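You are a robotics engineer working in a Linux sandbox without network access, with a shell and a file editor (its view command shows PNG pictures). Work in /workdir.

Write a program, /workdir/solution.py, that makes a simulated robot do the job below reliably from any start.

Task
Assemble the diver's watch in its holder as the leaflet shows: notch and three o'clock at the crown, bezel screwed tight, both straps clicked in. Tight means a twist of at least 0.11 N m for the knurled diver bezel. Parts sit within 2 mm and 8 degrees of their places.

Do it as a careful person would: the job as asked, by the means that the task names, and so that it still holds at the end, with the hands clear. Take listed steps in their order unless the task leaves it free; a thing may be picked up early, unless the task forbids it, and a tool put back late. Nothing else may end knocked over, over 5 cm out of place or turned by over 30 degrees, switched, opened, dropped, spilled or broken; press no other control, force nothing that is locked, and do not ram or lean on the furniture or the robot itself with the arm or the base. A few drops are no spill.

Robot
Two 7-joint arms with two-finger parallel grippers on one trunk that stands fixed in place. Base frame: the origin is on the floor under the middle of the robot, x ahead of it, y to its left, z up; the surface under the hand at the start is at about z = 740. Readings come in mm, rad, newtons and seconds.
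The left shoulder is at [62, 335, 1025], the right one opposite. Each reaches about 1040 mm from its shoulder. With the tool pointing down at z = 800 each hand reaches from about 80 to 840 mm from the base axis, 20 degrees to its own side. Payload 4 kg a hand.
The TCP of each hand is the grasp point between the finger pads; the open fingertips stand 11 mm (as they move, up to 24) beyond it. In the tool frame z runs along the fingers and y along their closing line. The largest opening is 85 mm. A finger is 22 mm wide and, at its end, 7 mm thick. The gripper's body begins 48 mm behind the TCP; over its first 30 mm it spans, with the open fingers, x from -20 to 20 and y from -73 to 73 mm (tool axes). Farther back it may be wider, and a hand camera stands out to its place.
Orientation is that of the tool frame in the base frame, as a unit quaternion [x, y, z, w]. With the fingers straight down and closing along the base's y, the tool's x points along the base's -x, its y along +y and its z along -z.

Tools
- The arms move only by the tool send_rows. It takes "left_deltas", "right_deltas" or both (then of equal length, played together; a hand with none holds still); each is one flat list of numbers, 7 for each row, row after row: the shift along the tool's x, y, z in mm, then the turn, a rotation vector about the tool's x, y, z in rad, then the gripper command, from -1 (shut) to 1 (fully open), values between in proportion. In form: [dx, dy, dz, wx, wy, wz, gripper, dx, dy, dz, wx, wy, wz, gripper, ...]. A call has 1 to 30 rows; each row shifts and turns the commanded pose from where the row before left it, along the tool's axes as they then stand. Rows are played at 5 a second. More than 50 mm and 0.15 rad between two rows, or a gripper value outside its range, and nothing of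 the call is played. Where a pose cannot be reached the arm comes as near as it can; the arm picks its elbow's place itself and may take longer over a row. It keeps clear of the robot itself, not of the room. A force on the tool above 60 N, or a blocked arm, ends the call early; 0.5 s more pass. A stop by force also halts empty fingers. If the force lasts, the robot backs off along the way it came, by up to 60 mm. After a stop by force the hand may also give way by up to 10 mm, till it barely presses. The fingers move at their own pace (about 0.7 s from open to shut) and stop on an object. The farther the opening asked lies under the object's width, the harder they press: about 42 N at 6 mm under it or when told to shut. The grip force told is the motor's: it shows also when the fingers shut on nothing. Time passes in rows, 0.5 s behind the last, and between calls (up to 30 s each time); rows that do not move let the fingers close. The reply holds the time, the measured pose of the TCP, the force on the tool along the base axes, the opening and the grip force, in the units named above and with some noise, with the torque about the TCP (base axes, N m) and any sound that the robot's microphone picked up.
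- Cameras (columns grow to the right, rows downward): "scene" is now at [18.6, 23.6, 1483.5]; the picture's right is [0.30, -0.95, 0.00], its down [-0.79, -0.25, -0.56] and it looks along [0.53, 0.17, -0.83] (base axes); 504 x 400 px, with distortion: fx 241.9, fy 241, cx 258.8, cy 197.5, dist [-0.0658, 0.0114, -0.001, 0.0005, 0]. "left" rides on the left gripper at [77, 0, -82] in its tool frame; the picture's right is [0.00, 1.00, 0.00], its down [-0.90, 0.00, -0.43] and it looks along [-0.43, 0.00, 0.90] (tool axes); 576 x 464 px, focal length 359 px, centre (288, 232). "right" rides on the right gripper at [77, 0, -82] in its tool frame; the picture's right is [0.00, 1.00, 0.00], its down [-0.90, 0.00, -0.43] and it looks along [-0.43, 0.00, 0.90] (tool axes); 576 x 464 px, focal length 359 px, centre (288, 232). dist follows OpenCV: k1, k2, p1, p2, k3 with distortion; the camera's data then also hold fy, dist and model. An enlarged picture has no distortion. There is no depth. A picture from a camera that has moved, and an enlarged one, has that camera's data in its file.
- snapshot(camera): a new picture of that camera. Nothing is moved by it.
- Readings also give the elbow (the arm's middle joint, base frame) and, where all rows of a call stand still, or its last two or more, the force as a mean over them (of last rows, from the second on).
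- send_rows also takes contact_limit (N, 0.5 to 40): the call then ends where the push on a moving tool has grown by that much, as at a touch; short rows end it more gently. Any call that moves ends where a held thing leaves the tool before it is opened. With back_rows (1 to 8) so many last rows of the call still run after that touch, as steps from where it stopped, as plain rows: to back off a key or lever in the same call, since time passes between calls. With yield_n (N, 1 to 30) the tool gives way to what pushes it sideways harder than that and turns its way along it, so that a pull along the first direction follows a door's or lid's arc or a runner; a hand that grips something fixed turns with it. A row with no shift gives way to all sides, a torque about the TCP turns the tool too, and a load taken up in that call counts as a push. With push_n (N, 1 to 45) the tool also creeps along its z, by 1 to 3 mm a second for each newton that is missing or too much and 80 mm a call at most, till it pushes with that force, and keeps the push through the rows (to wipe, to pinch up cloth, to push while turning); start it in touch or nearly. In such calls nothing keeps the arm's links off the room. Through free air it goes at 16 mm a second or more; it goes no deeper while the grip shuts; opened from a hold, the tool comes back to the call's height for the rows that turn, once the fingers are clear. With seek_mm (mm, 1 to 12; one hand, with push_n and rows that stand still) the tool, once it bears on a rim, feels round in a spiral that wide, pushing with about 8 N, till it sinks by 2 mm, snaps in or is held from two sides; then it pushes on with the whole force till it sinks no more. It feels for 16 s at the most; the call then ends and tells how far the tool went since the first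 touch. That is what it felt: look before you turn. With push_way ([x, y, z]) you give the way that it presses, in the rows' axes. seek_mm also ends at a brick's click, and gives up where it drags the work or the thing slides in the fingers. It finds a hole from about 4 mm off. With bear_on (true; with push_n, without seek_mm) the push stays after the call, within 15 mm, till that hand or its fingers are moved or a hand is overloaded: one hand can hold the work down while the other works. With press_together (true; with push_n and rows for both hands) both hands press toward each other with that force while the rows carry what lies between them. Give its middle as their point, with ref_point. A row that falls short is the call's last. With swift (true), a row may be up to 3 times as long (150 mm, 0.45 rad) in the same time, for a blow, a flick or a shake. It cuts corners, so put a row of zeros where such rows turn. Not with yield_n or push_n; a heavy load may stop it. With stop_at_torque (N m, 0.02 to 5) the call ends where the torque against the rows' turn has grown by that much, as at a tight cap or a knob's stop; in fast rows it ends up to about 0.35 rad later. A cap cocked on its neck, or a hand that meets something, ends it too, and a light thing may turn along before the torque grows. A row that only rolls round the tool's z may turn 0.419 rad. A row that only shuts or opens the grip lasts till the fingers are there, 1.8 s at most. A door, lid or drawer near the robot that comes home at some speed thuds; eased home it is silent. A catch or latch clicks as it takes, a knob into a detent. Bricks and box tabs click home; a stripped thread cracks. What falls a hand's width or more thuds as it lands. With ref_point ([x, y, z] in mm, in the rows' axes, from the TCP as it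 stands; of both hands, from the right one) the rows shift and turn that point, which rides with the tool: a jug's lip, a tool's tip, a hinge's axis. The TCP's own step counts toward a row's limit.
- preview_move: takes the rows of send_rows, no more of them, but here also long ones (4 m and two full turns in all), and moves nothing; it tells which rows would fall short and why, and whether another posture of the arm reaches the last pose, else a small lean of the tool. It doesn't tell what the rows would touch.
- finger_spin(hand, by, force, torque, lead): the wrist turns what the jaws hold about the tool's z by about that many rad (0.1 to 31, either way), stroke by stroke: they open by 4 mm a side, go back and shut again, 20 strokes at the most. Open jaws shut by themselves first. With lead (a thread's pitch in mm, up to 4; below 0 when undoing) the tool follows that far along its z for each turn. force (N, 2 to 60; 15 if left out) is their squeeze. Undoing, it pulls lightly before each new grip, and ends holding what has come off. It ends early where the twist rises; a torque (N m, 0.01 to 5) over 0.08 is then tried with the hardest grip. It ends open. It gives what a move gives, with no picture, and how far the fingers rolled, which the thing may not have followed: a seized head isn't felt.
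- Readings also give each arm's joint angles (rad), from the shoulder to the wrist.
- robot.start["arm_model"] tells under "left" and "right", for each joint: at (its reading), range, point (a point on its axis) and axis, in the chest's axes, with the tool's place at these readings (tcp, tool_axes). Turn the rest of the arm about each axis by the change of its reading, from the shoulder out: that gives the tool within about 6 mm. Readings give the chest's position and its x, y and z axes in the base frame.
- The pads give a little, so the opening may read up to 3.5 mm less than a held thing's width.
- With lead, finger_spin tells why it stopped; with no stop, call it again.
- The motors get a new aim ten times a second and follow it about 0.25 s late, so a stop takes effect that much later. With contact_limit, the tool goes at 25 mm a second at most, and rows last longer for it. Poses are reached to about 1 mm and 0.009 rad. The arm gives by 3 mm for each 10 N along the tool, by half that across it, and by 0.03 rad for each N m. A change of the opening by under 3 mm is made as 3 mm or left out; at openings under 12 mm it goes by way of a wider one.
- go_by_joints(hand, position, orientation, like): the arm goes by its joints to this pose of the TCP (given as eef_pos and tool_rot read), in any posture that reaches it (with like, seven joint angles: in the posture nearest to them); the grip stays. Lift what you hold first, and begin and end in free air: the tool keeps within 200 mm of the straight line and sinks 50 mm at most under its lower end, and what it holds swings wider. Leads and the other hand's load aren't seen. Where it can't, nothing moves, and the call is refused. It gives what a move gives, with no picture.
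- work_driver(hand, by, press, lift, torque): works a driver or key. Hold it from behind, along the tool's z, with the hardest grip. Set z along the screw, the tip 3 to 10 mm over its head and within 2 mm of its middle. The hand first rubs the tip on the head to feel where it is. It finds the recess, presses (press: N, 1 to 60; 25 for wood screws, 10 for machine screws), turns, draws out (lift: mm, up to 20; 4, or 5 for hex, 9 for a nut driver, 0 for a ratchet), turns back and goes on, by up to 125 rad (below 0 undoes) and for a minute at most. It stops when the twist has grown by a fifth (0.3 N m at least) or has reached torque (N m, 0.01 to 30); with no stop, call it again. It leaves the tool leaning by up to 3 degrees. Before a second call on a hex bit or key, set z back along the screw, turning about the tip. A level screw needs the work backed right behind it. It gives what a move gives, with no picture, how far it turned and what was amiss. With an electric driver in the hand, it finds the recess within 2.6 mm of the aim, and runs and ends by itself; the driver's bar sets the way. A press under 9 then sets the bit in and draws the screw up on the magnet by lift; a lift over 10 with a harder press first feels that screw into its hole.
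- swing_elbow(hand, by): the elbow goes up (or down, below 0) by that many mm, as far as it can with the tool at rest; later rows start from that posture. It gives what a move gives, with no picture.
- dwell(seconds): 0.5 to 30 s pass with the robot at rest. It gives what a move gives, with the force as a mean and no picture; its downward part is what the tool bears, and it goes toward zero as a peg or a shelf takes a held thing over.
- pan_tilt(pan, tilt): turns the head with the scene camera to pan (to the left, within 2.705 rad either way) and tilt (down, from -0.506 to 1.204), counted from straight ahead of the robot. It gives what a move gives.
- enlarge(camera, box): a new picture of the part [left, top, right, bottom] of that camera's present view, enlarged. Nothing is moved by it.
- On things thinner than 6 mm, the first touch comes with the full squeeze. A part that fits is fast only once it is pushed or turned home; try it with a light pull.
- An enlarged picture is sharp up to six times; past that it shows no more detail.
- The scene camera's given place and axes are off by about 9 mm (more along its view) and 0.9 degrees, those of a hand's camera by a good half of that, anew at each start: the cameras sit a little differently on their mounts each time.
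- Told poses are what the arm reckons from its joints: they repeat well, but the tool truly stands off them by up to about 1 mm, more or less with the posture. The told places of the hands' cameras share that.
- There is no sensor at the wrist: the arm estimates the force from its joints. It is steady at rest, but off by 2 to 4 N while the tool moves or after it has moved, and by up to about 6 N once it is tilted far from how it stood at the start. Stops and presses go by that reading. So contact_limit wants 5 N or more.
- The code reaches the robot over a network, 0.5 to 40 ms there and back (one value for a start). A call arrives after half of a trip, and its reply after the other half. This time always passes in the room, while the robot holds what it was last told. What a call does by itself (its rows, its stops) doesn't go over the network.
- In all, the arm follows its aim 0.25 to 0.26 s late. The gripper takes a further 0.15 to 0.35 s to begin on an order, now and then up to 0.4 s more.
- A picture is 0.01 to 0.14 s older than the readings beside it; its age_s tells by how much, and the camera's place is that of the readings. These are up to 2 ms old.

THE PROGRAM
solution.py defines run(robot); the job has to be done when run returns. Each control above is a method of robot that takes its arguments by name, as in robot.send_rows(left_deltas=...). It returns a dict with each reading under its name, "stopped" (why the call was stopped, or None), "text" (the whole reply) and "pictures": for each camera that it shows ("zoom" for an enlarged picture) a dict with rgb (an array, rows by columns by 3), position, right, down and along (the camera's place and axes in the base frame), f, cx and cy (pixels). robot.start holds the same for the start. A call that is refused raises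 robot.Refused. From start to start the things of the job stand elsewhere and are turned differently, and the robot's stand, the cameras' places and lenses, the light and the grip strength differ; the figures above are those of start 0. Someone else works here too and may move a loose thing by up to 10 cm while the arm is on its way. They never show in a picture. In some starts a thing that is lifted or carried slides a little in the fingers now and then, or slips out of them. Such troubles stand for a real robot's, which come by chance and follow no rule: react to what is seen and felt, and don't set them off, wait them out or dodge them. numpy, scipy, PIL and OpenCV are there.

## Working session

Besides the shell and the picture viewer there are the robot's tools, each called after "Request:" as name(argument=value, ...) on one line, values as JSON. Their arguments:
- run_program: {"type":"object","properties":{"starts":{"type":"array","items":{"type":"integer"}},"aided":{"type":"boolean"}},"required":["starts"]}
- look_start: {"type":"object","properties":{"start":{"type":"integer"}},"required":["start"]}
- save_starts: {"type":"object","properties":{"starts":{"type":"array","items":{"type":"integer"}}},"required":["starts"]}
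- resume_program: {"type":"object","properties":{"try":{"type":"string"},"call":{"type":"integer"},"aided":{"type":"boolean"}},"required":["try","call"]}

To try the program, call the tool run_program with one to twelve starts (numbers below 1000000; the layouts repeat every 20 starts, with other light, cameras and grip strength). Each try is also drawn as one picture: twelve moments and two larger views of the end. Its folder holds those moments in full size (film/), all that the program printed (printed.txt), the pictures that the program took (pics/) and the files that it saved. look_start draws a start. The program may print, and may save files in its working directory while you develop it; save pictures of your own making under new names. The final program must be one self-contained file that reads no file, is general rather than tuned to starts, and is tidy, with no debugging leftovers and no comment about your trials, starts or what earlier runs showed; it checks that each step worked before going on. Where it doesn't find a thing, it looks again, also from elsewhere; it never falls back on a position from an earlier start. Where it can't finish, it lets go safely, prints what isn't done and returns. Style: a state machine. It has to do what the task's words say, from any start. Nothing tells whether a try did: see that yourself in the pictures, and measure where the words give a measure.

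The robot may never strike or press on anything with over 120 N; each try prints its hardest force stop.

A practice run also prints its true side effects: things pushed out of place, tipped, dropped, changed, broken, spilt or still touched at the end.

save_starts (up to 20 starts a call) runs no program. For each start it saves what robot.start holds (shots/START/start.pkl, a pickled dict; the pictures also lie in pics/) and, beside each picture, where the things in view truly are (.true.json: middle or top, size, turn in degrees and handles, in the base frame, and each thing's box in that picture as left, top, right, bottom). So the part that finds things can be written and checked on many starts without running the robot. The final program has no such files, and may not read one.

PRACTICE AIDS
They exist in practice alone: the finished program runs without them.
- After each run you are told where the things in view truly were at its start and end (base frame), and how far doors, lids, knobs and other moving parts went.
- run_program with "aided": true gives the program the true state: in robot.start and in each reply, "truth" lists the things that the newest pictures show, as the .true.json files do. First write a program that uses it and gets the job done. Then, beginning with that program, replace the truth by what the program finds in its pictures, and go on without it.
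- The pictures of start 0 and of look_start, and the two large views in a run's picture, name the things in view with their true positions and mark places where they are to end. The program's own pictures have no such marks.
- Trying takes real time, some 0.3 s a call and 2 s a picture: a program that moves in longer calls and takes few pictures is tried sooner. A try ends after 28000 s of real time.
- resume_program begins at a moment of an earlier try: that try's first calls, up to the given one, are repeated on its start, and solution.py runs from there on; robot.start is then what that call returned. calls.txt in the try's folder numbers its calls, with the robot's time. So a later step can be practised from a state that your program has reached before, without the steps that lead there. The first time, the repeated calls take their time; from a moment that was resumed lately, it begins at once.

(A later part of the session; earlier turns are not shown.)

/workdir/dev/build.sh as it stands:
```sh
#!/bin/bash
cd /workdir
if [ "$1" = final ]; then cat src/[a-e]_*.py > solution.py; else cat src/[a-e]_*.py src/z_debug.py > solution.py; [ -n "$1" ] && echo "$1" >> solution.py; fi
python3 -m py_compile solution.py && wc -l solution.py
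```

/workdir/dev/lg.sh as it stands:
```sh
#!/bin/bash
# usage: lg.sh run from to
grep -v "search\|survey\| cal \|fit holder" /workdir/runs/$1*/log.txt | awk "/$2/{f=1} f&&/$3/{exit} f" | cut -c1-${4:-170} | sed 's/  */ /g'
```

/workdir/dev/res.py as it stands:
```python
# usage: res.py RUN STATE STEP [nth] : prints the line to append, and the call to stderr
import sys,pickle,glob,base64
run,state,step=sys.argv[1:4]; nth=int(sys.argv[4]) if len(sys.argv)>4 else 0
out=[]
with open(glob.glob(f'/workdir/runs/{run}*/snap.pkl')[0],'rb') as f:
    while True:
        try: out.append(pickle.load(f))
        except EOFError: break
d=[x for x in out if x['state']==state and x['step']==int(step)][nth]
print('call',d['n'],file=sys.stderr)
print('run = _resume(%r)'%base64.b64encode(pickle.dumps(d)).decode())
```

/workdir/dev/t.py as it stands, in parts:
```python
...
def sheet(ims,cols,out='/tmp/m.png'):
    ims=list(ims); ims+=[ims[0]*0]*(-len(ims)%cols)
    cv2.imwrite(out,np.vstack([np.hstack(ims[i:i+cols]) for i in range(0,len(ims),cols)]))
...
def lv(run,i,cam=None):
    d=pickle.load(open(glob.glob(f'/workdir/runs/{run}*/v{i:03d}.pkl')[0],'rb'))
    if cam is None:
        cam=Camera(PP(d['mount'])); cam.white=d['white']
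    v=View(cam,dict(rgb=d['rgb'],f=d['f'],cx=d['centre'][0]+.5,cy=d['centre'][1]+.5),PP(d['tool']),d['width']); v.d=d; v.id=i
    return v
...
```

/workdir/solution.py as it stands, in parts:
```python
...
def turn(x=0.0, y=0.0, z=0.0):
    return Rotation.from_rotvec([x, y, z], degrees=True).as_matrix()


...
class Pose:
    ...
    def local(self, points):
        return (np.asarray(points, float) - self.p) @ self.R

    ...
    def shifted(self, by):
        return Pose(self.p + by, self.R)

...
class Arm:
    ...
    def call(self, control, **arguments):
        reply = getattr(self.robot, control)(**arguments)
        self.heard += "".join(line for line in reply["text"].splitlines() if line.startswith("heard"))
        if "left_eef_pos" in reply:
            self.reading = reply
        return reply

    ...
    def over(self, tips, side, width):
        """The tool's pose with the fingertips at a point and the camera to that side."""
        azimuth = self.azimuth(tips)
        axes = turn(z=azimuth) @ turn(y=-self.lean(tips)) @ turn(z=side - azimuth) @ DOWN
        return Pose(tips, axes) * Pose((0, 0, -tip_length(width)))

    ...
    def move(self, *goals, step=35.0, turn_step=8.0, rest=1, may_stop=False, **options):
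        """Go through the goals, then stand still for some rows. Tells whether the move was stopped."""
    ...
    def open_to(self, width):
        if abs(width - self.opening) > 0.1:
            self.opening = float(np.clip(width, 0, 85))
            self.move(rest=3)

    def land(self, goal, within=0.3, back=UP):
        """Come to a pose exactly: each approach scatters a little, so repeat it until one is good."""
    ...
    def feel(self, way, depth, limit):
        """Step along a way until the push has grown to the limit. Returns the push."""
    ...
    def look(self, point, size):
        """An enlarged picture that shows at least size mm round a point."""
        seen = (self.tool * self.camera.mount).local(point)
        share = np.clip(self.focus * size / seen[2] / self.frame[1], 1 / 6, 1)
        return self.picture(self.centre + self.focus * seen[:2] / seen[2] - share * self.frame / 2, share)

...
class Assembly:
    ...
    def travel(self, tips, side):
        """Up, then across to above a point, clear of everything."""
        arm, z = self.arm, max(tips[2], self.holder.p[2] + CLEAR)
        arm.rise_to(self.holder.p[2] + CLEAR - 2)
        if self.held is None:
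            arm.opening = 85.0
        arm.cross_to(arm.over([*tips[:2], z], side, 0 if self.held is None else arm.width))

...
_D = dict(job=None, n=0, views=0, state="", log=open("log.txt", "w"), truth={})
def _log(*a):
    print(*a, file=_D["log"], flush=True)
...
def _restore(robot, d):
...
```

```bash
cd /workdir; dev/lg.sh 033 "^SQUARE" "^LEAVE" | grep -v "T \(notched\|blue\|orange\|thick\|knurled\|strap\|case\)" | cut -c1-150
```

```text
SQUARE bezel call 322 t 434 cpu 3 w 54.9/0.1 
 . 323 tips [-1.59 -0.18 21.13] b 37.3 F [-0.4 0.1 -0.6] Mz -0.04 w 54.9 0.1
 . 324 tips [-45.58 40.6 36.16] b -0.0 F [ 0.8 -0.2 -0.1] Mz -0.03 w 84.8 0.0
 . 326 tips [-0.24 -0.44 36.86] b 0.1 F [ 0.8 2.2 -1.2] Mz -0.09 w 84.8 0.1
 fit case [3, 4] [-0.78 1.08 0. ] yaw 0.9 tilt 0.0 met 0.35 moved [ 0.26 1.34 -0. ] [-0. 0. 1.06]
 fit case [3, 4] [-1.14 1. -0.31] yaw 0.9 tilt 2.3 met 0.40 moved [-0.36 -0.07 -0.31] [-0.69 2.14 -0.04]
NEXT bezel call 327 t 438 cpu 5 w 84.8/0.1 
FIND short strap call 327 t 438 cpu 5 w 84.8/0.1 
 fit short strap [5, 6] [ 74.33 -49.57 -4.35] yaw -9.0 tilt 0.6 met 0.61 moved [ 0.21 -0.18 -1.25] [ 0.49 -0.29 0.95]
 fit short strap [5, 6] [ 74.36 -49.65 -4.67] yaw -9.1 tilt 0.0 met 0.56 moved [ 0.05 -0.08 0. ] [ 0. -0. -0.09]
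PICK short strap call 332 t 444 cpu 6 w 84.8/0.1 
 land 2 [ 0.25 0.07 -0.25] F [ 0.4 -0.3 0.1]
 T short diver strap [471.0, 80.0, 762.0] -100.0 0 [759.0, 765.0]
LAY_ON short strap call 338 t 454 cpu 6 w 18.7/5.7 
 . 339 tips [ 70.27 -74.19 21.07] b 80.9 F [ 0.4 -0.4 -0.9] Mz -0.11 w 18.7 6.1
 T short diver strap [471.0, 81.0, 788.0] -100.0 0 [786.0, 791.0]
 . 340 tips [-1.56 45.09 22.17] b 90.8 F [ 1. -0.5 0.8] Mz -0.23 w 18.7 5.8
 T short diver strap [591.0, 157.0, 790.0] -90.0 0 [787.0, 793.0]
 fit short strap [7] [-1.72 70.72 23.37] yaw 0.4 tilt 0.6 met 0.29 moved [0.37 0. 0.01] [-0.04 0.7 0.43]
 fit short strap [7] [-1.4 71.22 24.57] yaw -0.3 tilt 1.5 met 0.32 moved [ 0.89 0.05 -0.78] [0.04 1.66 1.05]
 . 342 tips [-1.36 44.75 12.49] b 91.3 F [ 1.1 -0.2 0.1] Mz -0.18 w 23.7 28.4
 T short diver strap [590.0, 157.0, 780.0] -89.0 1 [776.0, 783.0]
 . 343 tips [-1.76 44.05 7.39] b 91.2 F [0.8 0.5 1.3] Mz -0.09 w 23.7 28.6
 T short diver strap [590.0, 157.0, 774.0] -89.0 1 [771.0, 778.0]
 . 344 tips [-1.66 44.05 7.69] b 91.2 F [0.1 1.4 1.1] Mz -0.14 w 23.7 28.4
 T short diver strap [590.0, 157.0, 775.0] -89.0 1 [772.0, 778.0]
 land 2 [0.12 0.18 0.12] F [ 1.4 -0.1 1.1]
 . 345 tips [-1.66 44.15 7.89] b 91.2 F [0.12 1.48 1.13] Mz -0.14 w 23.7 28.3
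 . 346 tips [-1.46 44.05 4.99] b 91.2 F [-0.15 0.63 0.67] Mz -0.14 w 23.7 28.7
 T short diver strap [590.0, 157.0, 772.0] -89.0 1 [769.0, 775.0]
 . 347 tips [-1.56 44.15 2.99] b 91.3 F [ 0.06 -0.28 0.6 ] Mz -0.13 w 23.7 29.0
 T steel diver case [521.0, 155.0, 770.0] -88.0 0 [764.0, 775.0]
 T stemmed diver crown [521.0, 135.0, 768.0] -90.0 8 [763.0, 774.0]
 T short diver strap [590.0, 157.0, 770.0] -89.0 1 [767.0, 773.0]
 . 348 tips [-1.46 44.35 2.39] b 91.2 F [ 0.2 -0.39 2.76] Mz -0.15 w 23.7 28.9
 T steel diver case [521.0, 155.0, 770.0] -88.0 1 [764.0, 776.0]
 T stemmed diver crown [522.0, 135.0, 769.0] -90.0 8 [763.0, 774.0]
 T short diver strap [590.0, 157.0, 769.0] -89.0 1 [766.0, 773.0]
 . 349 tips [-1.11 44.45 2.19] b 91.2 F [-0.46 -0.43 6.96] Mz -0.16 w 23.7 28.9
 . 350 tips [-1.16 44.35 2.49] b 91.2 F [ 0.2 -0.4 1.1] Mz -0.16 w 23.7 28.4
 T steel diver case [521.0, 155.0, 770.0] -88.0 0 [764.0, 776.0]
 T stemmed diver crown [521.0, 135.0, 768.0] -90.0 8 [763.0, 774.0]
 T short diver strap [590.0, 157.0, 770.0] -89.0 1 [766.0, 773.0]
 . 351 tips [-1.16 44.36 3.09] b 91.2 F [ 0.28 -0.42 0.44] Mz -0.16 w 31.7 0.0
 T steel diver case [521.0, 155.0, 770.0] -88.0 0 [764.0, 775.0]
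 T short diver strap [590.0, 157.0, 769.0] -89.0 1 [766.0, 773.0]
CHECK short strap call 351 t 469 cpu 6 w 31.7/0.0 
 fit case [8, 9] [-0.16 0.94 0. ] yaw 2.0 tilt 0.0 met 0.35 moved [ 0.62 -0.14 0. ] [0. 0. 1.05]
 fit case [8, 9] [-0.11 0.97 0.63] yaw 1.7 tilt 0.8 met 0.39 moved [0.05 0.02 0.63] [ 0.05 0.84 -0.33]
 fit short strap [8, 9] [-1.56 69.75 3.18] yaw 0.8 tilt 1.2 met 0.54 moved [ 0.99 0.31 -0.12] [-1.2 0.07 -1.23]
 fit short strap [8, 9] [-1.56 69.76 3.18] yaw 0.8 tilt 1.3 met 0.54 moved [ 0.99 0.32 -1.12] [-1.34 0.04 -1.18]
 fit short strap [8, 9] [-1.56 69.75 3.2 ] yaw 0.8 tilt 1.4 met 0.54 moved [ 0.99 0.31 -5.1 ] [-1.36 0.01 -1.17]
 fit short strap [8, 9] [-1.04 70.3 11.11] yaw 0.4 tilt 6.9 met 0.20 moved [ 1.53 0.84 -1.19] [ 5.37 4.26 -1.8 ]
CLICK short strap call 357 t 475 cpu 8 w 85.3/0.1 
 . 358 tips [-1.02 35.65 36.67] b 46.0 F [-0.1 -0.6 -1.1] Mz -0.08 w 85.3 0.1
 . 359 tips [-1.23 36.08 36.87] b 92.0 F [-0.1 0.7 1.4] Mz -0.04 w 85.3 0.1
 . 360 tips [-1.3 36.08 23.3 ] b 92.0 F [-0.13 0.72 1.39] Mz -0.04 w 0.0 33.7
 . 361 tips [-1.1 35.74 9.8 ] b 92.0 F [0.3 0.3 0.1] Mz -0.05 w 0.0 32.8
 . 362 tips [-1.4 36.68 9.5 ] b 92.0 F [-0. 0.2 1.2] Mz -0.01 w 0.0 33.4
 . 363 tips [-1.2 36.08 10.1 ] b 92.0 F [-0.2 0.4 1.2] Mz -0.07 w 0.0 33.6
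 . 364 tips [-1.2 36.18 9.9 ] b 92.0 F [-0.7 1.2 0.9] Mz -0.08 w 0.0 33.6
 land 4 [ 0.06 -0.18 0.4 ] F [1.2 0.7 0.9]
 . 365 tips [-1.2 36.18 9.9 ] b 92.0 F [-0.74 1.12 1.01] Mz -0.08 w 0.0 34.0
 . 366 tips [-1.1 33.19 7.6 ] b 92.0 F [-0.62 2.37 1.19] Mz -0.04 w 0.0 31.5
 T steel diver case [519.0, 155.0, 770.0] -88.0 0 [764.0, 775.0]
 T stemmed diver crown [519.0, 135.0, 768.0] -90.0 8 [763.0, 774.0]
 T short diver strap [588.0, 156.0, 770.0] -89.0 1 [767.0, 773.0]
 . 367 tips [-1.05 33.03 7.5 ] b 92.0 F [-0.34 4.85 2.66] Mz -0.04 w 0.0 31.3
 T steel diver case [519.0, 155.0, 770.0] -88.0 0 [764.0, 776.0]
 T short diver strap [588.0, 156.0, 770.0] -89.0 0 [767.0, 773.0]
 . 368 tips [-1. 33.03 7.3 ] b 92.0 F [-1.18 4.98 7.11] Mz -0.05 w 0.0 32.3
 . 369 tips [-1.05 33.08 7.2 ] b 92.0 F [-1.82 5.32 10.33] Mz -0.05 w 0.0 32.0
 T steel diver case [519.0, 155.0, 770.0] -88.0 1 [764.0, 776.0]
 T short diver strap [588.0, 156.0, 769.0] -89.0 1 [766.0, 773.0]
 . 370 tips [-0.91 33.17 7.2 ] b 92.1 F [-1.27 6.19 13.02] Mz -0.04 w 0.0 32.0
 T stemmed diver crown [519.0, 135.0, 769.0] -90.0 8 [763.0, 774.0]
 . 371 tips [-0.81 33.12 7.1 ] b 92.1 F [-1.77 6.46 16.06] Mz -0.03 w 0.0 32.0
 T short diver strap [588.0, 156.0, 769.0] -89.0 1 [766.0, 772.0]
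 . 372 tips [-0.71 33.16 7.11] b 92.1 F [-1.62 8.51 18.41] Mz -0.05 w 0.0 31.8
 T steel diver case [519.0, 155.0, 770.0] -89.0 1 [764.0, 776.0]
 . 373 tips [-0.86 33.36 7.11] b 92.2 F [-2.63 9.87 22.77] Mz -0.05 w 0.0 32.0
 T stemmed diver crown [519.0, 135.0, 769.0] -91.0 7 [763.0, 774.0]
 . 374 tips [-0.82 33.31 7.01] b 92.2 F [-1.93 11.03 25.12] Mz -0.06 w 0.0 32.1
 . 375 tips [-0.72 33.35 7.01] b 92.3 F [-2.94 12.43 27.76] Mz -0.06 w 0.0 31.9
 T steel diver case [519.0, 155.0, 770.0] -89.0 1 [764.0, 777.0]
 . 376 tips [-0.67 33.35 6.82] b 92.3 F [-2.81 13.41 31.67] Mz -0.07 w 0.0 32.0
 ! 377 send_rows ['heard: snap']
 . 377 tips [-0.28 33.34 6.22] b 92.3 F [-2.53 15.27 33.72] Mz -0.1 w 0.0 32.0
 T steel diver case [519.0, 155.0, 770.0] -89.0 0 [764.0, 775.0]
 T stemmed diver crown [519.0, 135.0, 768.0] -91.0 8 [763.0, 774.0]
 T short diver strap [588.0, 156.0, 769.0] -89.0 0 [766.0, 771.0]
 . 378 tips [-0.5 33.19 6.2 ] b 92.0 F [0.1 1.7 0.7] Mz -0.08 w 0.0 33.3
 T steel diver case [519.0, 155.0, 770.0] -89.0 0 [764.0, 776.0]
 T short diver strap [588.0, 156.0, 769.0] -89.0 0 [766.0, 772.0]
 . 379 tips [-0.4 32.99 20.6 ] b 92.0 F [-0.6 -0. -2.1] Mz -0.13 w 0.0 33.5
 . 380 tips [-22.57 36.97 35.37] b 46.0 F [-0.3 0.7 -0.1] Mz 0.0 w 85.3 0.1
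 . 381 tips [-44.75 39.81 36.17] b -0.2 F [ 1.3 0.4 -0.5] Mz -0.07 w 85.3 0.0
 . 383 tips [-0.21 -0.24 36.87] b -0.2 F [-0.9 0.8 -0.2] Mz -0.03 w 85.3 0.1
 fit case [10, 11] [ 0.07 -1.11 0. ] yaw 1.2 tilt 0.0 met 0.32 moved [ 0.15 -2.07 0. ] [-0. 0. -0.78]
 fit case [10, 11] [-0.04 -1.08 0.14] yaw 1.3 tilt 1.8 met 0.37 moved [-0.11 0.04 0.14] [-0.84 1.63 0.05]
NEXT short strap call 384 t 510 cpu 10 w 85.3/0.1 
FIND long strap call 384 t 510 cpu 10 w 85.3/0.1 
 fit long strap [12, 13] [145.35 -63.48 -4.93] yaw -9.1 tilt 1.4 met 0.67 moved [ 0.56 -0.78 -2.34] [-0.42 -1.33 0.8 ]
 fit long strap [12, 13] [145.24 -63.97 -4.97] yaw -9.0 tilt 0.0 met 0.63 moved [-0.03 -0.51 0. ] [ 0. -0. 0.1]
PICK long strap call 389 t 516 cpu 11 w 85.3/0.1 
 land 5 [-0.25 -0.27 -0.16] F [ 0.7 -0.4 0. ]
LAY_ON long strap call 398 t 530 cpu 11 w 23.7/15.9 
 . 399 tips [151.32 -26.65 21.69] b 80.9 F [ 0.4 0.5 -1.3] Mz 0.0 w 23.7 16.2
 T long diver strap [456.0, 10.0, 788.0] -99.0 0 [786.0, 790.0]
 . 400 tips [ 0.95 -45.01 23.09] b 91.0 F [ 1.3 0. -0.4] Mz -0.02 w 23.7 15.6
 T long diver strap [438.0, 154.0, 790.0] -89.0 0 [787.0, 792.0]
 fit long strap [14] [ 1.28 -83.09 23.63] yaw 0.7 tilt 0.2 met 0.66 moved [-0.03 -0.16 0. ] [-0.06 0.17 0.32]
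 fit long strap [14] [ 1.32 -84.84 23.39] yaw 0.7 tilt 0.2 met 0.69 moved [-1.79 -0.16 0.25] [-0.09 0.16 0.31]
 . 402 tips [ 1.25 -44.66 12.49] b 91.4 F [0.1 0.1 0.7] Mz -0.05 w 23.7 15.6
 T long diver strap [438.0, 153.0, 779.0] -89.0 0 [777.0, 782.0]
 . 403 tips [ 1.25 -44.76 7.89] b 91.4 F [ 0.4 -0.1 1.4] Mz -0.03 w 23.7 16.1
 T long diver strap [438.0, 153.0, 775.0] -89.0 0 [772.0, 777.0]
 . 404 tips [ 0.84 -43.76 7.39] b 91.4 F [ 0.5 0.1 -0.5] Mz -0.01 w 23.7 15.9
 T stemmed diver crown [519.0, 135.0, 768.0] -91.0 9 [763.0, 774.0]
 T long diver strap [439.0, 154.0, 774.0] -89.0 0 [772.0, 777.0]
 . 405 tips [ 1.45 -44.66 7.59] b 91.3 F [0.6 0.9 0.5] Mz -0.02 w 23.7 15.2
 T long diver strap [438.0, 153.0, 774.0] -89.0 0 [772.0, 777.0]
 . 406 tips [ 1.35 -44.36 8.09] b 91.4 F [0.4 0.6 0.2] Mz -0.01 w 23.7 15.7
 T stemmed diver crown [520.0, 135.0, 768.0] -91.0 9 [763.0, 774.0]
 T long diver strap [438.0, 153.0, 775.0] -89.0 0 [772.0, 777.0]
 . 407 tips [ 1.45 -44.16 7.79] b 91.4 F [0.2 0.6 0.5] Mz -0.08 w 23.7 15.7
 T long diver strap [438.0, 153.0, 774.0] -89.0 0 [772.0, 777.0]
 land 5 [ 0.12 -0.3 0.14] F [ 0.6 -0.2 0.5]
 . 408 tips [ 1.45 -44.16 7.69] b 91.3 F [0.21 0.69 0.63] Mz -0.09 w 23.7 15.6
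 . 409 tips [ 1.25 -44.16 4.99] b 91.4 F [0.48 0.11 1.07] Mz -0.07 w 23.7 15.6
 T steel diver case [520.0, 155.0, 770.0] -89.0 0 [764.0, 776.0]
 T stemmed diver crown [521.0, 134.0, 768.0] -91.0 9 [763.0, 774.0]
 T short diver strap [589.0, 156.0, 769.0] -89.0 0 [766.0, 772.0]
 T long diver strap [438.0, 153.0, 772.0] -89.0 0 [769.0, 774.0]
 . 410 tips [ 1.25 -44.06 3.19] b 91.4 F [ 0.13 -0.17 1.85] Mz -0.08 w 23.7 15.8
 T steel diver case [520.0, 155.0, 770.0] -89.0 0 [764.0, 775.0]
 T long diver strap [438.0, 153.0, 770.0] -89.0 0 [767.0, 772.0]
 . 411 tips [ 1.49 -43.51 2.99] b 91.4 F [-0.45 -0.57 5.39] Mz -0.04 w 23.7 16.1
 T steel diver case [520.0, 155.0, 770.0] -89.0 0 [764.0, 776.0]
 T long diver strap [439.0, 153.0, 769.0] -89.0 0 [767.0, 772.0]
 . 412 tips [ 1.45 -43.7 3.09] b 91.3 F [-0.3 0.2 2.5] Mz -0.05 w 23.7 16.1
 T steel diver case [520.0, 155.0, 770.0] -89.0 0 [764.0, 775.0]
 T long diver strap [439.0, 153.0, 770.0] -89.0 0 [767.0, 772.0]
 . 413 tips [ 1.45 -43.7 3.71] b 91.4 F [-0.26 0.35 1.95] Mz -0.05 w 32.0 0.1
 T long diver strap [439.0, 153.0, 769.0] -89.0 1 [766.0, 772.0]
CHECK long strap call 413 t 546 cpu 12 w 32.0/0.1 
 fit case [15, 16] [0.6 0.33 0. ] yaw 1.0 tilt 0.0 met 0.33 moved [0.56 1.43 0. ] [-0. 0. -0.2]
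 fit case [15, 16] [0.68 0.23 0.3 ] yaw 1.3 tilt 0.6 met 0.37 moved [ 0.08 -0.1 0.3 ] [-0.63 0.14 0.29]
 fit long strap [15, 16] [ 2.18 -80.96 3.22] yaw 1.2 tilt 0.6 met 0.64 moved [ 0.14 -0.06 -0.08] [0.55 0.18 0.18]
 fit long strap [15, 16] [ 2.17 -80.96 3.21] yaw 1.2 tilt 0.6 met 0.64 moved [ 0.13 -0.06 -1.09] [0.58 0.22 0.16]
 fit long strap [15, 16] [ 2.2 -80.96 3.25] yaw 1.2 tilt 0.6 met 0.64 moved [ 0.16 -0.06 -5.05] [0.58 0.16 0.17]
 fit long strap [15, 16] [ 2.56 -81.32 7.97] yaw 1.6 tilt 6.4 met 0.33 moved [ 0.51 -0.43 -4.33] [-1.34 6.27 0.64]
CLICK long strap call 419 t 552 cpu 14 w 85.3/0.1 
 . 420 tips [ 1.33 -38.03 35.97] b 45.5 F [ 0.7 -0.4 -0.5] Mz -0.08 w 85.3 0.0
 . 421 tips [ 1.8 -35.23 35.87] b 90.9 F [ 0.5 -0.2 0.1] Mz -0.05 w 85.3 0.0
 . 422 tips [ 1.78 -35.16 22.4 ] b 90.8 F [ 0.49 -0.1 0.16] Mz -0.05 w 0.0 32.0
 . 423 tips [ 1.48 -35.26 8.9 ] b 90.8 F [0.1 0.9 0.7] Mz -0.03 w 0.0 32.3
 . 424 tips [ 1.58 -34.16 10. ] b 90.8 F [-0.2 0.6 0.2] Mz -0.04 w 0.0 32.1
 T short diver strap [590.0, 156.0, 769.0] -89.0 0 [766.0, 772.0]
 . 425 tips [ 1.48 -34.46 9.6 ] b 90.8 F [-0. 1.6 0.4] Mz -0.05 w 0.0 32.3
 . 426 tips [ 1.28 -34.76 9.1 ] b 90.8 F [0.5 0.7 0.5] Mz -0.01 w 0.0 32.4
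 land 4 [ 0.1 -0.05 -0.4 ] F [ 0.7 -0.5 0.5]
 . 427 tips [ 1.38 -34.61 9.3 ] b 90.8 F [0.54 0.8 0.49] Mz -0.02 w 0.0 32.3
 . 428 tips [ 0.43 -33.21 7.1 ] b 90.8 F [ 0.01 -2.64 2.6 ] Mz -0.03 w 0.0 32.4
 T steel diver case [521.0, 155.0, 770.0] -89.0 0 [764.0, 776.0]
 T stemmed diver crown [522.0, 134.0, 768.0] -91.0 9 [763.0, 774.0]
 T long diver strap [439.0, 153.0, 769.0] -89.0 0 [767.0, 771.0]
 . 429 tips [ 0.43 -33.01 7. ] b 90.9 F [-1.1 -6.01 8.45] Mz -0.02 w 0.0 32.3
 T stemmed diver crown [522.0, 135.0, 768.0] -91.0 9 [763.0, 774.0]
 . 430 tips [ 0.53 -32.96 6.8 ] b 90.9 F [-1.96 -6.25 12.33] Mz -0.01 w 0.0 31.8
 T long diver strap [439.0, 153.0, 769.0] -89.0 1 [766.0, 771.0]
 . 431 tips [ 0.63 -32.91 6.7 ] b 90.9 F [-2.42 -7.45 16.4 ] Mz -0.01 w 0.0 31.6
 T steel diver case [521.0, 155.0, 770.0] -89.0 1 [764.0, 776.0]
 T stemmed diver crown [522.0, 135.0, 768.0] -90.0 9 [763.0, 774.0]
 T short diver strap [590.0, 157.0, 770.0] -89.0 1 [766.0, 773.0]
 T long diver strap [440.0, 153.0, 769.0] -89.0 1 [766.0, 771.0]
 . 432 tips [ 0.77 -32.81 6.6 ] b 90.9 F [-2.7 -9.96 20.98] Mz -0.01 w 0.0 32.1
 T steel diver case [521.0, 155.0, 770.0] -88.0 1 [764.0, 776.0]
 T short diver strap [590.0, 157.0, 770.0] -88.0 1 [767.0, 773.0]
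 T long diver strap [440.0, 153.0, 768.0] -89.0 1 [766.0, 771.0]
 . 433 tips [ 1.27 -32.86 6.7 ] b 90.9 F [ -3.12 -11.18 24.91] Mz 0.0 w 0.0 31.9
 T long diver strap [440.0, 153.0, 768.0] -89.0 0 [766.0, 771.0]
 ! 434 send_rows ['heard: snap']
 . 434 tips [ 1.42 -32.86 5.7 ] b 90.9 F [ -2.82 -10.64 26.92] Mz 0.01 w 0.0 32.0
 T steel diver case [521.0, 155.0, 770.0] -88.0 0 [764.0, 775.0]
 T short diver strap [590.0, 157.0, 769.0] -88.0 0 [766.0, 772.0]
 T long diver strap [440.0, 153.0, 768.0] -89.0 0 [766.0, 770.0]
 . 435 tips [ 1.33 -33.06 6. ] b 90.9 F [-1.1 0.8 3.4] Mz -0.02 w 0.0 32.0
 T steel diver case [521.0, 155.0, 770.0] -88.0 0 [764.0, 776.0]
 T short diver strap [590.0, 158.0, 769.0] -88.0 0 [766.0, 772.0]
 . 436 tips [ 1.18 -34.36 20.8 ] b 90.8 F [ 0.5 -0.3 -0.6] Mz -0.02 w 0.0 32.3
 T steel diver case [521.0, 155.0, 770.0] -88.0 0 [764.0, 775.0]
 T long diver strap [440.0, 153.0, 768.0] -88.0 0 [766.0, 770.0]
 . 437 tips [-22.32 2.34 35.37] b 45.5 F [ 0.5 -1.3 0.1] Mz -0.05 w 85.3 0.1
 . 438 tips [-45.28 39.88 36.77] b -0.1 F [-0.8 -1.8 0.6] Mz -0.05 w 85.3 0.0
 . 440 tips [-0.45 -0.46 37.47] b -0.1 F [-0.7 0.9 -0.3] Mz -0.05 w 85.3 0.0
 fit case [17, 18] [0.01 1.62 0. ] yaw 2.3 tilt 0.0 met 0.41 moved [-0.56 1.3 -0. ] [0. 0. 1.27]
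 fit case [17, 18] [-0.06 1.63 -0.1 ] yaw 2.2 tilt 0.5 met 0.41 moved [-0.07 0.02 -0.1 ] [ 0.36 0.34 -0.12]
NEXT long strap call 441 t 581 cpu 15 w 85.3/0.0 
REVIEW call 441 t 581 cpu 15 w 85.3/0.0 
 fit case [19, 20] [-0.07 1.53 0. ] yaw 2.0 tilt 0.0 met 0.37 moved [-0.09 -0.08 0. ] [ 0. 0. -0.32]
 fit case [19, 20] [0.22 1.41 0.59] yaw 1.9 tilt 0.3 met 0.40 moved [ 0.29 -0.13 0.59] [ 0.3 0.13 -0.11]
 fit crown [19, 20] [20.37 2.13 0.04] yaw 1.7 tilt 0.6 met 0.34 moved [ 1.05 -0.1 -0.16] [ 0. 0.64 -0.29]
 fit crown [19, 20] [20.42 2.11 0.06] yaw 1.7 tilt 0.5 met 0.33 moved [-0.9 -0.13 -0.14] [ 0. 0.5 -0.24]
 fit crown [19, 20] [24.83 2.56 0.31] yaw 2.4 tilt 0.1 met 0.17 moved [1.52 0.18 0.11] [-0. -0.06 0.39]
 fit crown [19, 20] [25.97 2.71 0.29] yaw 2.2 tilt 0.0 met 0.18 moved [0.67 0.29 0.09] [-0. 0.03 0.24]
 fit crown [19, 20] [31.05 2.82 0.25] yaw 2.1 tilt 0.2 met 0.20 moved [2.75 0.22 0.05] [-0. 0.16 0.13]
NUDGE call 445 t 585 cpu 17 w 85.3/0.0 
 . 446 tips [55.79 3.12 36.57] b 1.8 F [-0.1 -0.8 -0.3] Mz -0.27 w 85.3 0.1
 . 447 tips [55.69 2.98 23. ] b 1.8 F [-0.21 -0.75 -0.3 ] Mz -0.27 w 0.0 34.2
 . 448 tips [56.09 3.48 2.2 ] b 1.8 F [-0.7 -0. 1.8] Mz 0.03 w 0.0 33.8
 . 449 tips [40.89 3.26 2.7 ] b 1.8 F [0.87 1.08 0.58] Mz 0.01 w 0.0 32.4
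 T stemmed diver crown [522.0, 136.0, 768.0] -88.0 8 [763.0, 773.0]
 . 450 tips [47.29 3.17 2.4 ] b 1.8 F [-0.6 0.5 0.4] Mz 0.04 w 0.0 34.0
 T stemmed diver crown [522.0, 136.0, 768.0] -89.0 8 [763.0, 774.0]
 T long diver strap [439.0, 153.0, 768.0] -88.0 0 [766.0, 770.0]
REVIEW call 450 t 595 cpu 17 w 0.0/34.0 
 fit case [21, 22] [-0.39 1.05 0. ] yaw 2.6 tilt 0.0 met 0.37 moved [-0.33 -0.47 -0. ] [-0. -0. 0.62]
 fit case [21, 22] [0.31 1.16 1.23] yaw 2.4 tilt 0.7 met 0.43 moved [0.7 0.08 1.23] [-0.25 -0.69 -0.23]
 fit crown [21, 22] [19.15 1.95 0.23] yaw 2.6 tilt 0.7 met 0.34 moved [0.16 0.02 0.03] [-0. 0.66 0.02]
 fit crown [21, 22] [19.21 1.91 0.27] yaw 2.6 tilt 0.5 met 0.34 moved [-1.79 -0.02 0.07] [0. 0.47 0.05]
 fit crown [21, 22] [24.85 2.27 0.36] yaw 2.9 tilt 0.0 met 0.18 moved [1.87 0.08 0.16] [-0. -0.02 0.35]
 fit crown [21, 22] [25.98 2.35 0.16] yaw 2.7 tilt 0.2 met 0.17 moved [ 0.99 0.11 -0.04] [-0. 0.18 0.14]
 fit crown [21, 22] [26.05 2.37 0.18] yaw 2.7 tilt 0.1 met 0.17 moved [-1.93 0.12 -0.02] [-0. -0.12 0.07]
```

View /workdir/runs/033_start0/film.png

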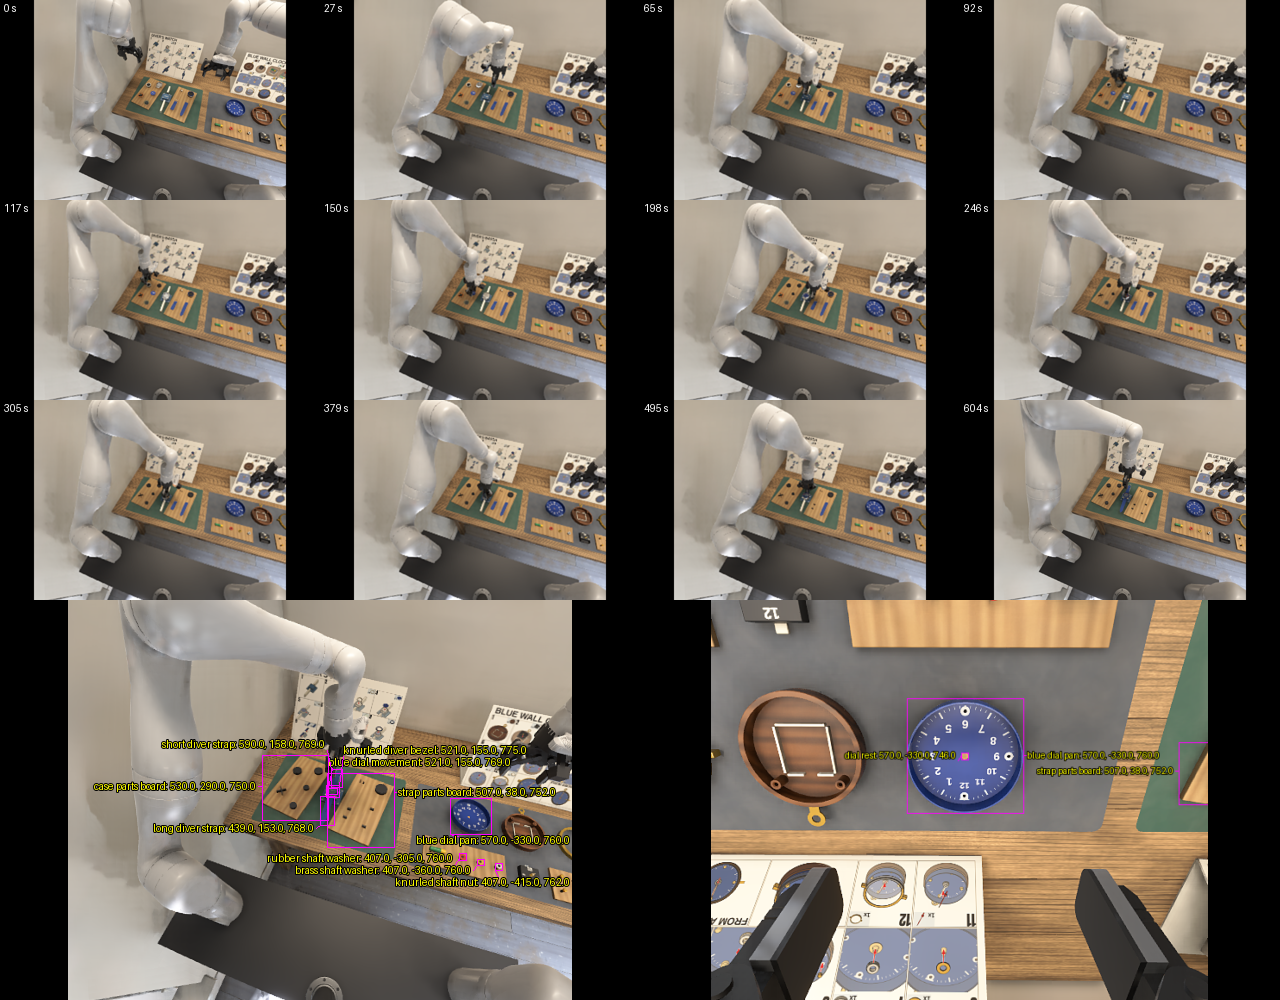

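```bash
cd /workdir; tail -3 runs/033*/calls.txt; cat > /tmp/x.py <<'E'
def run(robot):
    j=_restore(robot,_D["snap"]); arm=j.arm
    def T(tag):
        v=arm.look(j.case([27,0,5]),40)
        c=_D["truth"]["stemmed diver crown"]; k=_D["truth"]["steel diver case"]
        _log("X",tag,"v",v.id,"crown",c[0],c[1],c[2],"case",k[0],k[1],k[2],"F",arm.force@j.holder.R,"tips",j.holder.local(arm.tips))
    def side(tag):
        for s in (0,90):
            j.travel(j.case([27,0,0])+turn(z=j.case.yaw+s)@[35 if s else -60,0,0],j.case.yaw+s); T(tag+" side%d"%s)
    out=j.case.R[:,0]
    side("start")
    for force,z,step in ((2,2,2.5),(5,2,2.5),(5,2,0.4),(10,2,0.4),(5,5.5,0.4),(5,5.5,2.5),(5,-1,0.4)):
        home=j.case([41.3,0,z])
        j.travel(home+8*out,j.case.yaw); arm.open_to(0)
        goal=arm.over(home,j.case.yaw,0)
        arm.move(goal.shifted(8*out),step=5); arm.land(goal.shifted(3*out),back=out)
        p=arm.feel(-out,14,force); T("pushed %s %.1f"%((force,z,step),p))
        arm.move(goal.shifted(3*out),step=step,rest=2); T("back")
        side("after")
    arm.call("dwell",seconds=30); T("30s"); arm.call("dwell",seconds=30); T("60s")
E
dev/build.sh "$(python3 dev/res.py 033 REVIEW 9 0)"; cat /tmp/x.py >> solution.py
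```

```text
455 598.9 s enlarge
456 601.7 s send_rows
457 604.2 s send_rows
1444 solution.pycall 441
```

Request:
resume_program(try="033_start0", call=441, aided=true)

```text
start 0: the program ran to its end; ended at 837 s after 157 calls; force stops 0; side effects: none; picture: runs/034_start0/film.png
truly, at the start (base frame, mm): steel diver case middle [610.0, 238.0, 765.0], turned -101.0 degrees; notched casing ring middle [586.0, 318.0, 761.0], turned -101.0 degrees; blue dial movement middle [518.0, 255.0, 763.0], turned -101.0 degrees; stemmed diver crown middle [607.0, 64.0, 763.0], turned -99.0 degrees; orange dial ring middle [478.0, 338.0, 760.0], turned -101.0 degrees; knurled diver bezel middle [595.0, -12.0, 763.0], turned -99.0 degrees; short diver strap middle [470.0, 81.0, 762.0], turned -99.0 degrees; long diver strap middle [456.0, 10.0, 761.0], turned -99.0 degrees; case parts board middle [530.0, 290.0, 750.0], turned -101.0 degrees; strap parts board middle [507.0, 38.0, 752.0], turned -99.0 degrees; clock battery middle [407.0, -227.0, 761.0], turned -90.0 degrees; blue dial pan middle [570.0, -330.0, 760.0], turned -90.0 degrees; rubber shaft washer middle [407.0, -305.0, 760.0], turned -90.0 degrees; dial rest middle [570.0, -330.0, 746.0], turned -90.0 degrees; leaflet middle [833.0, 199.0, 873.0], turned -95.0 degrees; washer board middle [407.0, -315.0, 750.0], turned -90.0 degrees
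truly, at the end (base frame, mm): steel diver case middle [520.0, 156.0, 770.0], turned -90.0 degrees; blue dial movement middle [520.0, 156.0, 769.0], turned -91.0 degrees; stemmed diver crown middle [520.0, 137.0, 768.0], turned -87.0 degrees; orange dial ring middle [520.0, 156.0, 773.0], turned -102.0 degrees; thick diver crystal middle [520.0, 156.0, 775.0], turned -101.0 degrees; knurled diver bezel middle [520.0, 156.0, 775.0], turned -130.0 degrees; short diver strap middle [589.0, 156.0, 769.0], turned -90.0 degrees; long diver strap middle [438.0, 157.0, 768.0], turned -91.0 degrees; strap parts board middle [507.0, 38.0, 752.0], turned -99.0 degrees; case parts board middle [530.0, 290.0, 750.0], turned -101.0 degrees; blue dial pan middle [570.0, -330.0, 760.0], turned -90.0 degrees; leaflet middle [833.0, 199.0, 873.0], turned -95.0 degrees; dial rest middle [570.0, -330.0, 746.0], turned -90.0 degrees; brass shaft washer middle [407.0, -360.0, 760.0], turned -90.0 degrees; rubber shaft washer middle [407.0, -305.0, 760.0], turned -90.0 degrees; knurled shaft nut middle [407.0, -415.0, 762.0], turned -90.0 degrees
```

```bash
cd /workdir; grep "^X" runs/034*/log.txt | sed 's/  */ /g'
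```

```text
X start side0 v 1 crown [522.0, 135.0, 768.0] -90.0 9 case [521.0, 155.0, 770.0] -88.0 0 F [0.3 0.1 0.3] tips [-33.46 0.53 36.47]
X start side90 v 2 crown [522.0, 135.0, 768.0] -90.0 9 case [521.0, 155.0, 770.0] -88.0 0 F [-1.6 -1.3 -0.4] tips [25.39 37.51 36.67]
X pushed (2, 2, 2.5) 4.0 v 3 crown [521.0, 137.0, 768.0] -88.0 7 case [520.0, 156.0, 770.0] -90.0 0 F [ 4.65 -1.26 0.37] tips [40.13 1.5 2.3 ]
X back v 4 crown [521.0, 136.0, 768.0] -87.0 9 case [521.0, 156.0, 770.0] -89.0 0 F [-0.87 0.56 0.07] tips [43.99 3. 2.1 ]
X after side0 v 5 crown [521.0, 136.0, 768.0] -87.0 9 case [521.0, 156.0, 770.0] -89.0 0 F [0.7 1. 0.6] tips [-33.31 0.29 36.47]
X after side90 v 6 crown [521.0, 136.0, 768.0] -87.0 9 case [521.0, 156.0, 770.0] -89.0 0 F [-1.2 -1.1 0.9] tips [25.53 37.73 35.77]
X pushed (5, 2, 2.5) 7.3 v 7 crown [520.0, 137.0, 768.0] -88.0 7 case [520.0, 156.0, 770.0] -90.0 0 F [ 7.44 -0.68 0.69] tips [40.13 2.94 2.7 ]
X back v 8 crown [520.0, 136.0, 768.0] -86.0 9 case [520.0, 156.0, 770.0] -90.0 0 F [-0.34 -0.62 0.87] tips [44.46 3.64 2.5 ]
X after side0 v 9 crown [520.0, 136.0, 768.0] -86.0 9 case [520.0, 156.0, 770.0] -90.0 0 F [0.4 0.2 0.2] tips [-33.62 0.43 36.17]
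X after side90 v 10 crown [520.0, 136.0, 768.0] -86.0 9 case [520.0, 156.0, 770.0] -90.0 0 F [ 0. -0.7 0.2] tips [25.77 38.07 36.47]
X pushed (5, 2, 0.4) 7.6 v 11 crown [520.0, 137.0, 768.0] -88.0 3 case [520.0, 156.0, 770.0] -90.0 0 F [8.44 1.3 1.39] tips [39.89 3.4 2.5 ]
X back v 12 crown [520.0, 137.0, 768.0] -88.0 3 case [520.0, 156.0, 770.0] -90.0 0 F [-0.34 0.72 1.15] tips [44.22 3.33 2.2 ]
X after side0 v 13 crown [520.0, 137.0, 768.0] -88.0 3 case [520.0, 156.0, 770.0] -90.0 0 F [ 0.6 -0.4 -0.5] tips [-33.11 0.18 36.17]
X after side90 v 14 crown [520.0, 137.0, 768.0] -88.0 3 case [520.0, 156.0, 770.0] -90.0 0 F [-1.1 -0.2 -0.3] tips [25.41 37.47 36.47]
X pushed (10, 2, 0.4) 12.0 v 15 crown [520.0, 137.0, 769.0] -89.0 3 case [520.0, 156.0, 770.0] -90.0 2 F [13.29 1.09 0.23] tips [39.69 3.17 3.7 ]
X back v 16 crown [520.0, 137.0, 768.0] -88.0 3 case [520.0, 156.0, 770.0] -90.0 0 F [-1.28 0.64 0.25] tips [43.99 3.23 2.1 ]
X after side0 v 17 crown [520.0, 137.0, 768.0] -88.0 3 case [520.0, 156.0, 770.0] -90.0 0 F [0.7 0.2 0.6] tips [-33.38 0.55 37.07]
X after side90 v 18 crown [520.0, 137.0, 768.0] -88.0 3 case [520.0, 156.0, 770.0] -90.0 0 F [-0.7 0.1 0.5] tips [25.89 37.49 35.87]
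X pushed (5, 5.5, 0.4) 6.9 v 19 crown [520.0, 137.0, 769.0] -90.0 3 case [520.0, 156.0, 770.0] -90.0 1 F [8.46 1.21 0.7 ] tips [39.66 3.07 6.1 ]
X back v 20 crown [520.0, 137.0, 768.0] -88.0 4 case [520.0, 156.0, 770.0] -90.0 0 F [-0.41 0.32 0.88] tips [43.99 3.4 5.2 ]
X after side0 v 21 crown [520.0, 137.0, 768.0] -88.0 4 case [520.0, 156.0, 770.0] -90.0 0 F [ 0.8 0.2 -0.2] tips [-33.31 0.39 36.26]
X after side90 v 22 crown [520.0, 137.0, 768.0] -88.0 4 case [520.0, 156.0, 770.0] -90.0 0 F [ 0.9 -0.3 1.4] tips [25.65 37.69 35.76]
X pushed (5, 5.5, 2.5) 6.3 v 23 crown [520.0, 137.0, 769.0] -89.0 2 case [520.0, 156.0, 770.0] -90.0 0 F [6.82 0.14 0.15] tips [39.73 2.73 6.3 ]
X back v 24 crown [520.0, 136.0, 768.0] -88.0 5 case [520.0, 156.0, 770.0] -90.0 0 F [-0.91 0.3 -0.52] tips [44.26 2.8 5.7 ]
X after side0 v 25 crown [520.0, 136.0, 768.0] -88.0 5 case [520.0, 156.0, 770.0] -90.0 0 F [0.5 0.7 0.2] tips [-33.01 0.15 37.27]
X after side90 v 26 crown [520.0, 136.0, 768.0] -88.0 5 case [520.0, 156.0, 770.0] -90.0 0 F [0.5 0.4 0.8] tips [25.97 36.94 36.17]
X pushed (5, -1, 0.4) 5.4 v 27 crown [520.0, 137.0, 768.0] -88.0 2 case [520.0, 156.0, 770.0] -90.0 0 F [5.82 0.66 0.68] tips [40.02 2.9 -0.4 ]
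X back v 28 crown [520.0, 137.0, 768.0] -87.0 3 case [520.0, 156.0, 770.0] -90.0 0 F [-0.32 -0.27 1.18] tips [44.46 3.3 -1.4 ]
X after side0 v 29 crown [520.0, 137.0, 768.0] -87.0 3 case [520.0, 156.0, 770.0] -90.0 0 F [0.6 0.5 0. ] tips [-33.01 -0.18 36.77]
X after side90 v 30 crown [520.0, 137.0, 768.0] -87.0 3 case [520.0, 156.0, 770.0] -90.0 0 F [-1.1 0.1 -0.2] tips [25.47 37.27 36.27]
X 30s v 31 crown [520.0, 137.0, 768.0] -87.0 3 case [520.0, 156.0, 770.0] -90.0 0 F [-1.05 0.19 -0.22] tips [25.47 37.49 36.37]
X 60s v 32 crown [520.0, 137.0, 768.0] -87.0 3 case [520.0, 156.0, 770.0] -90.0 0 F [-1.07 0.24 -0.25] tips [25.47 37.49 36.37]
```

```bash
cd /workdir; cat > /tmp/e.py <<'E'
exec(open('/workdir/dev/t.py').read())
ims=[]
for i in (5,6,13,14):
    v=lv('034',i); ims.append(v.rgb[...,::-1])
sheet(ims,2)
E
python3 /tmp/e.py
```

```text
(no output)
```

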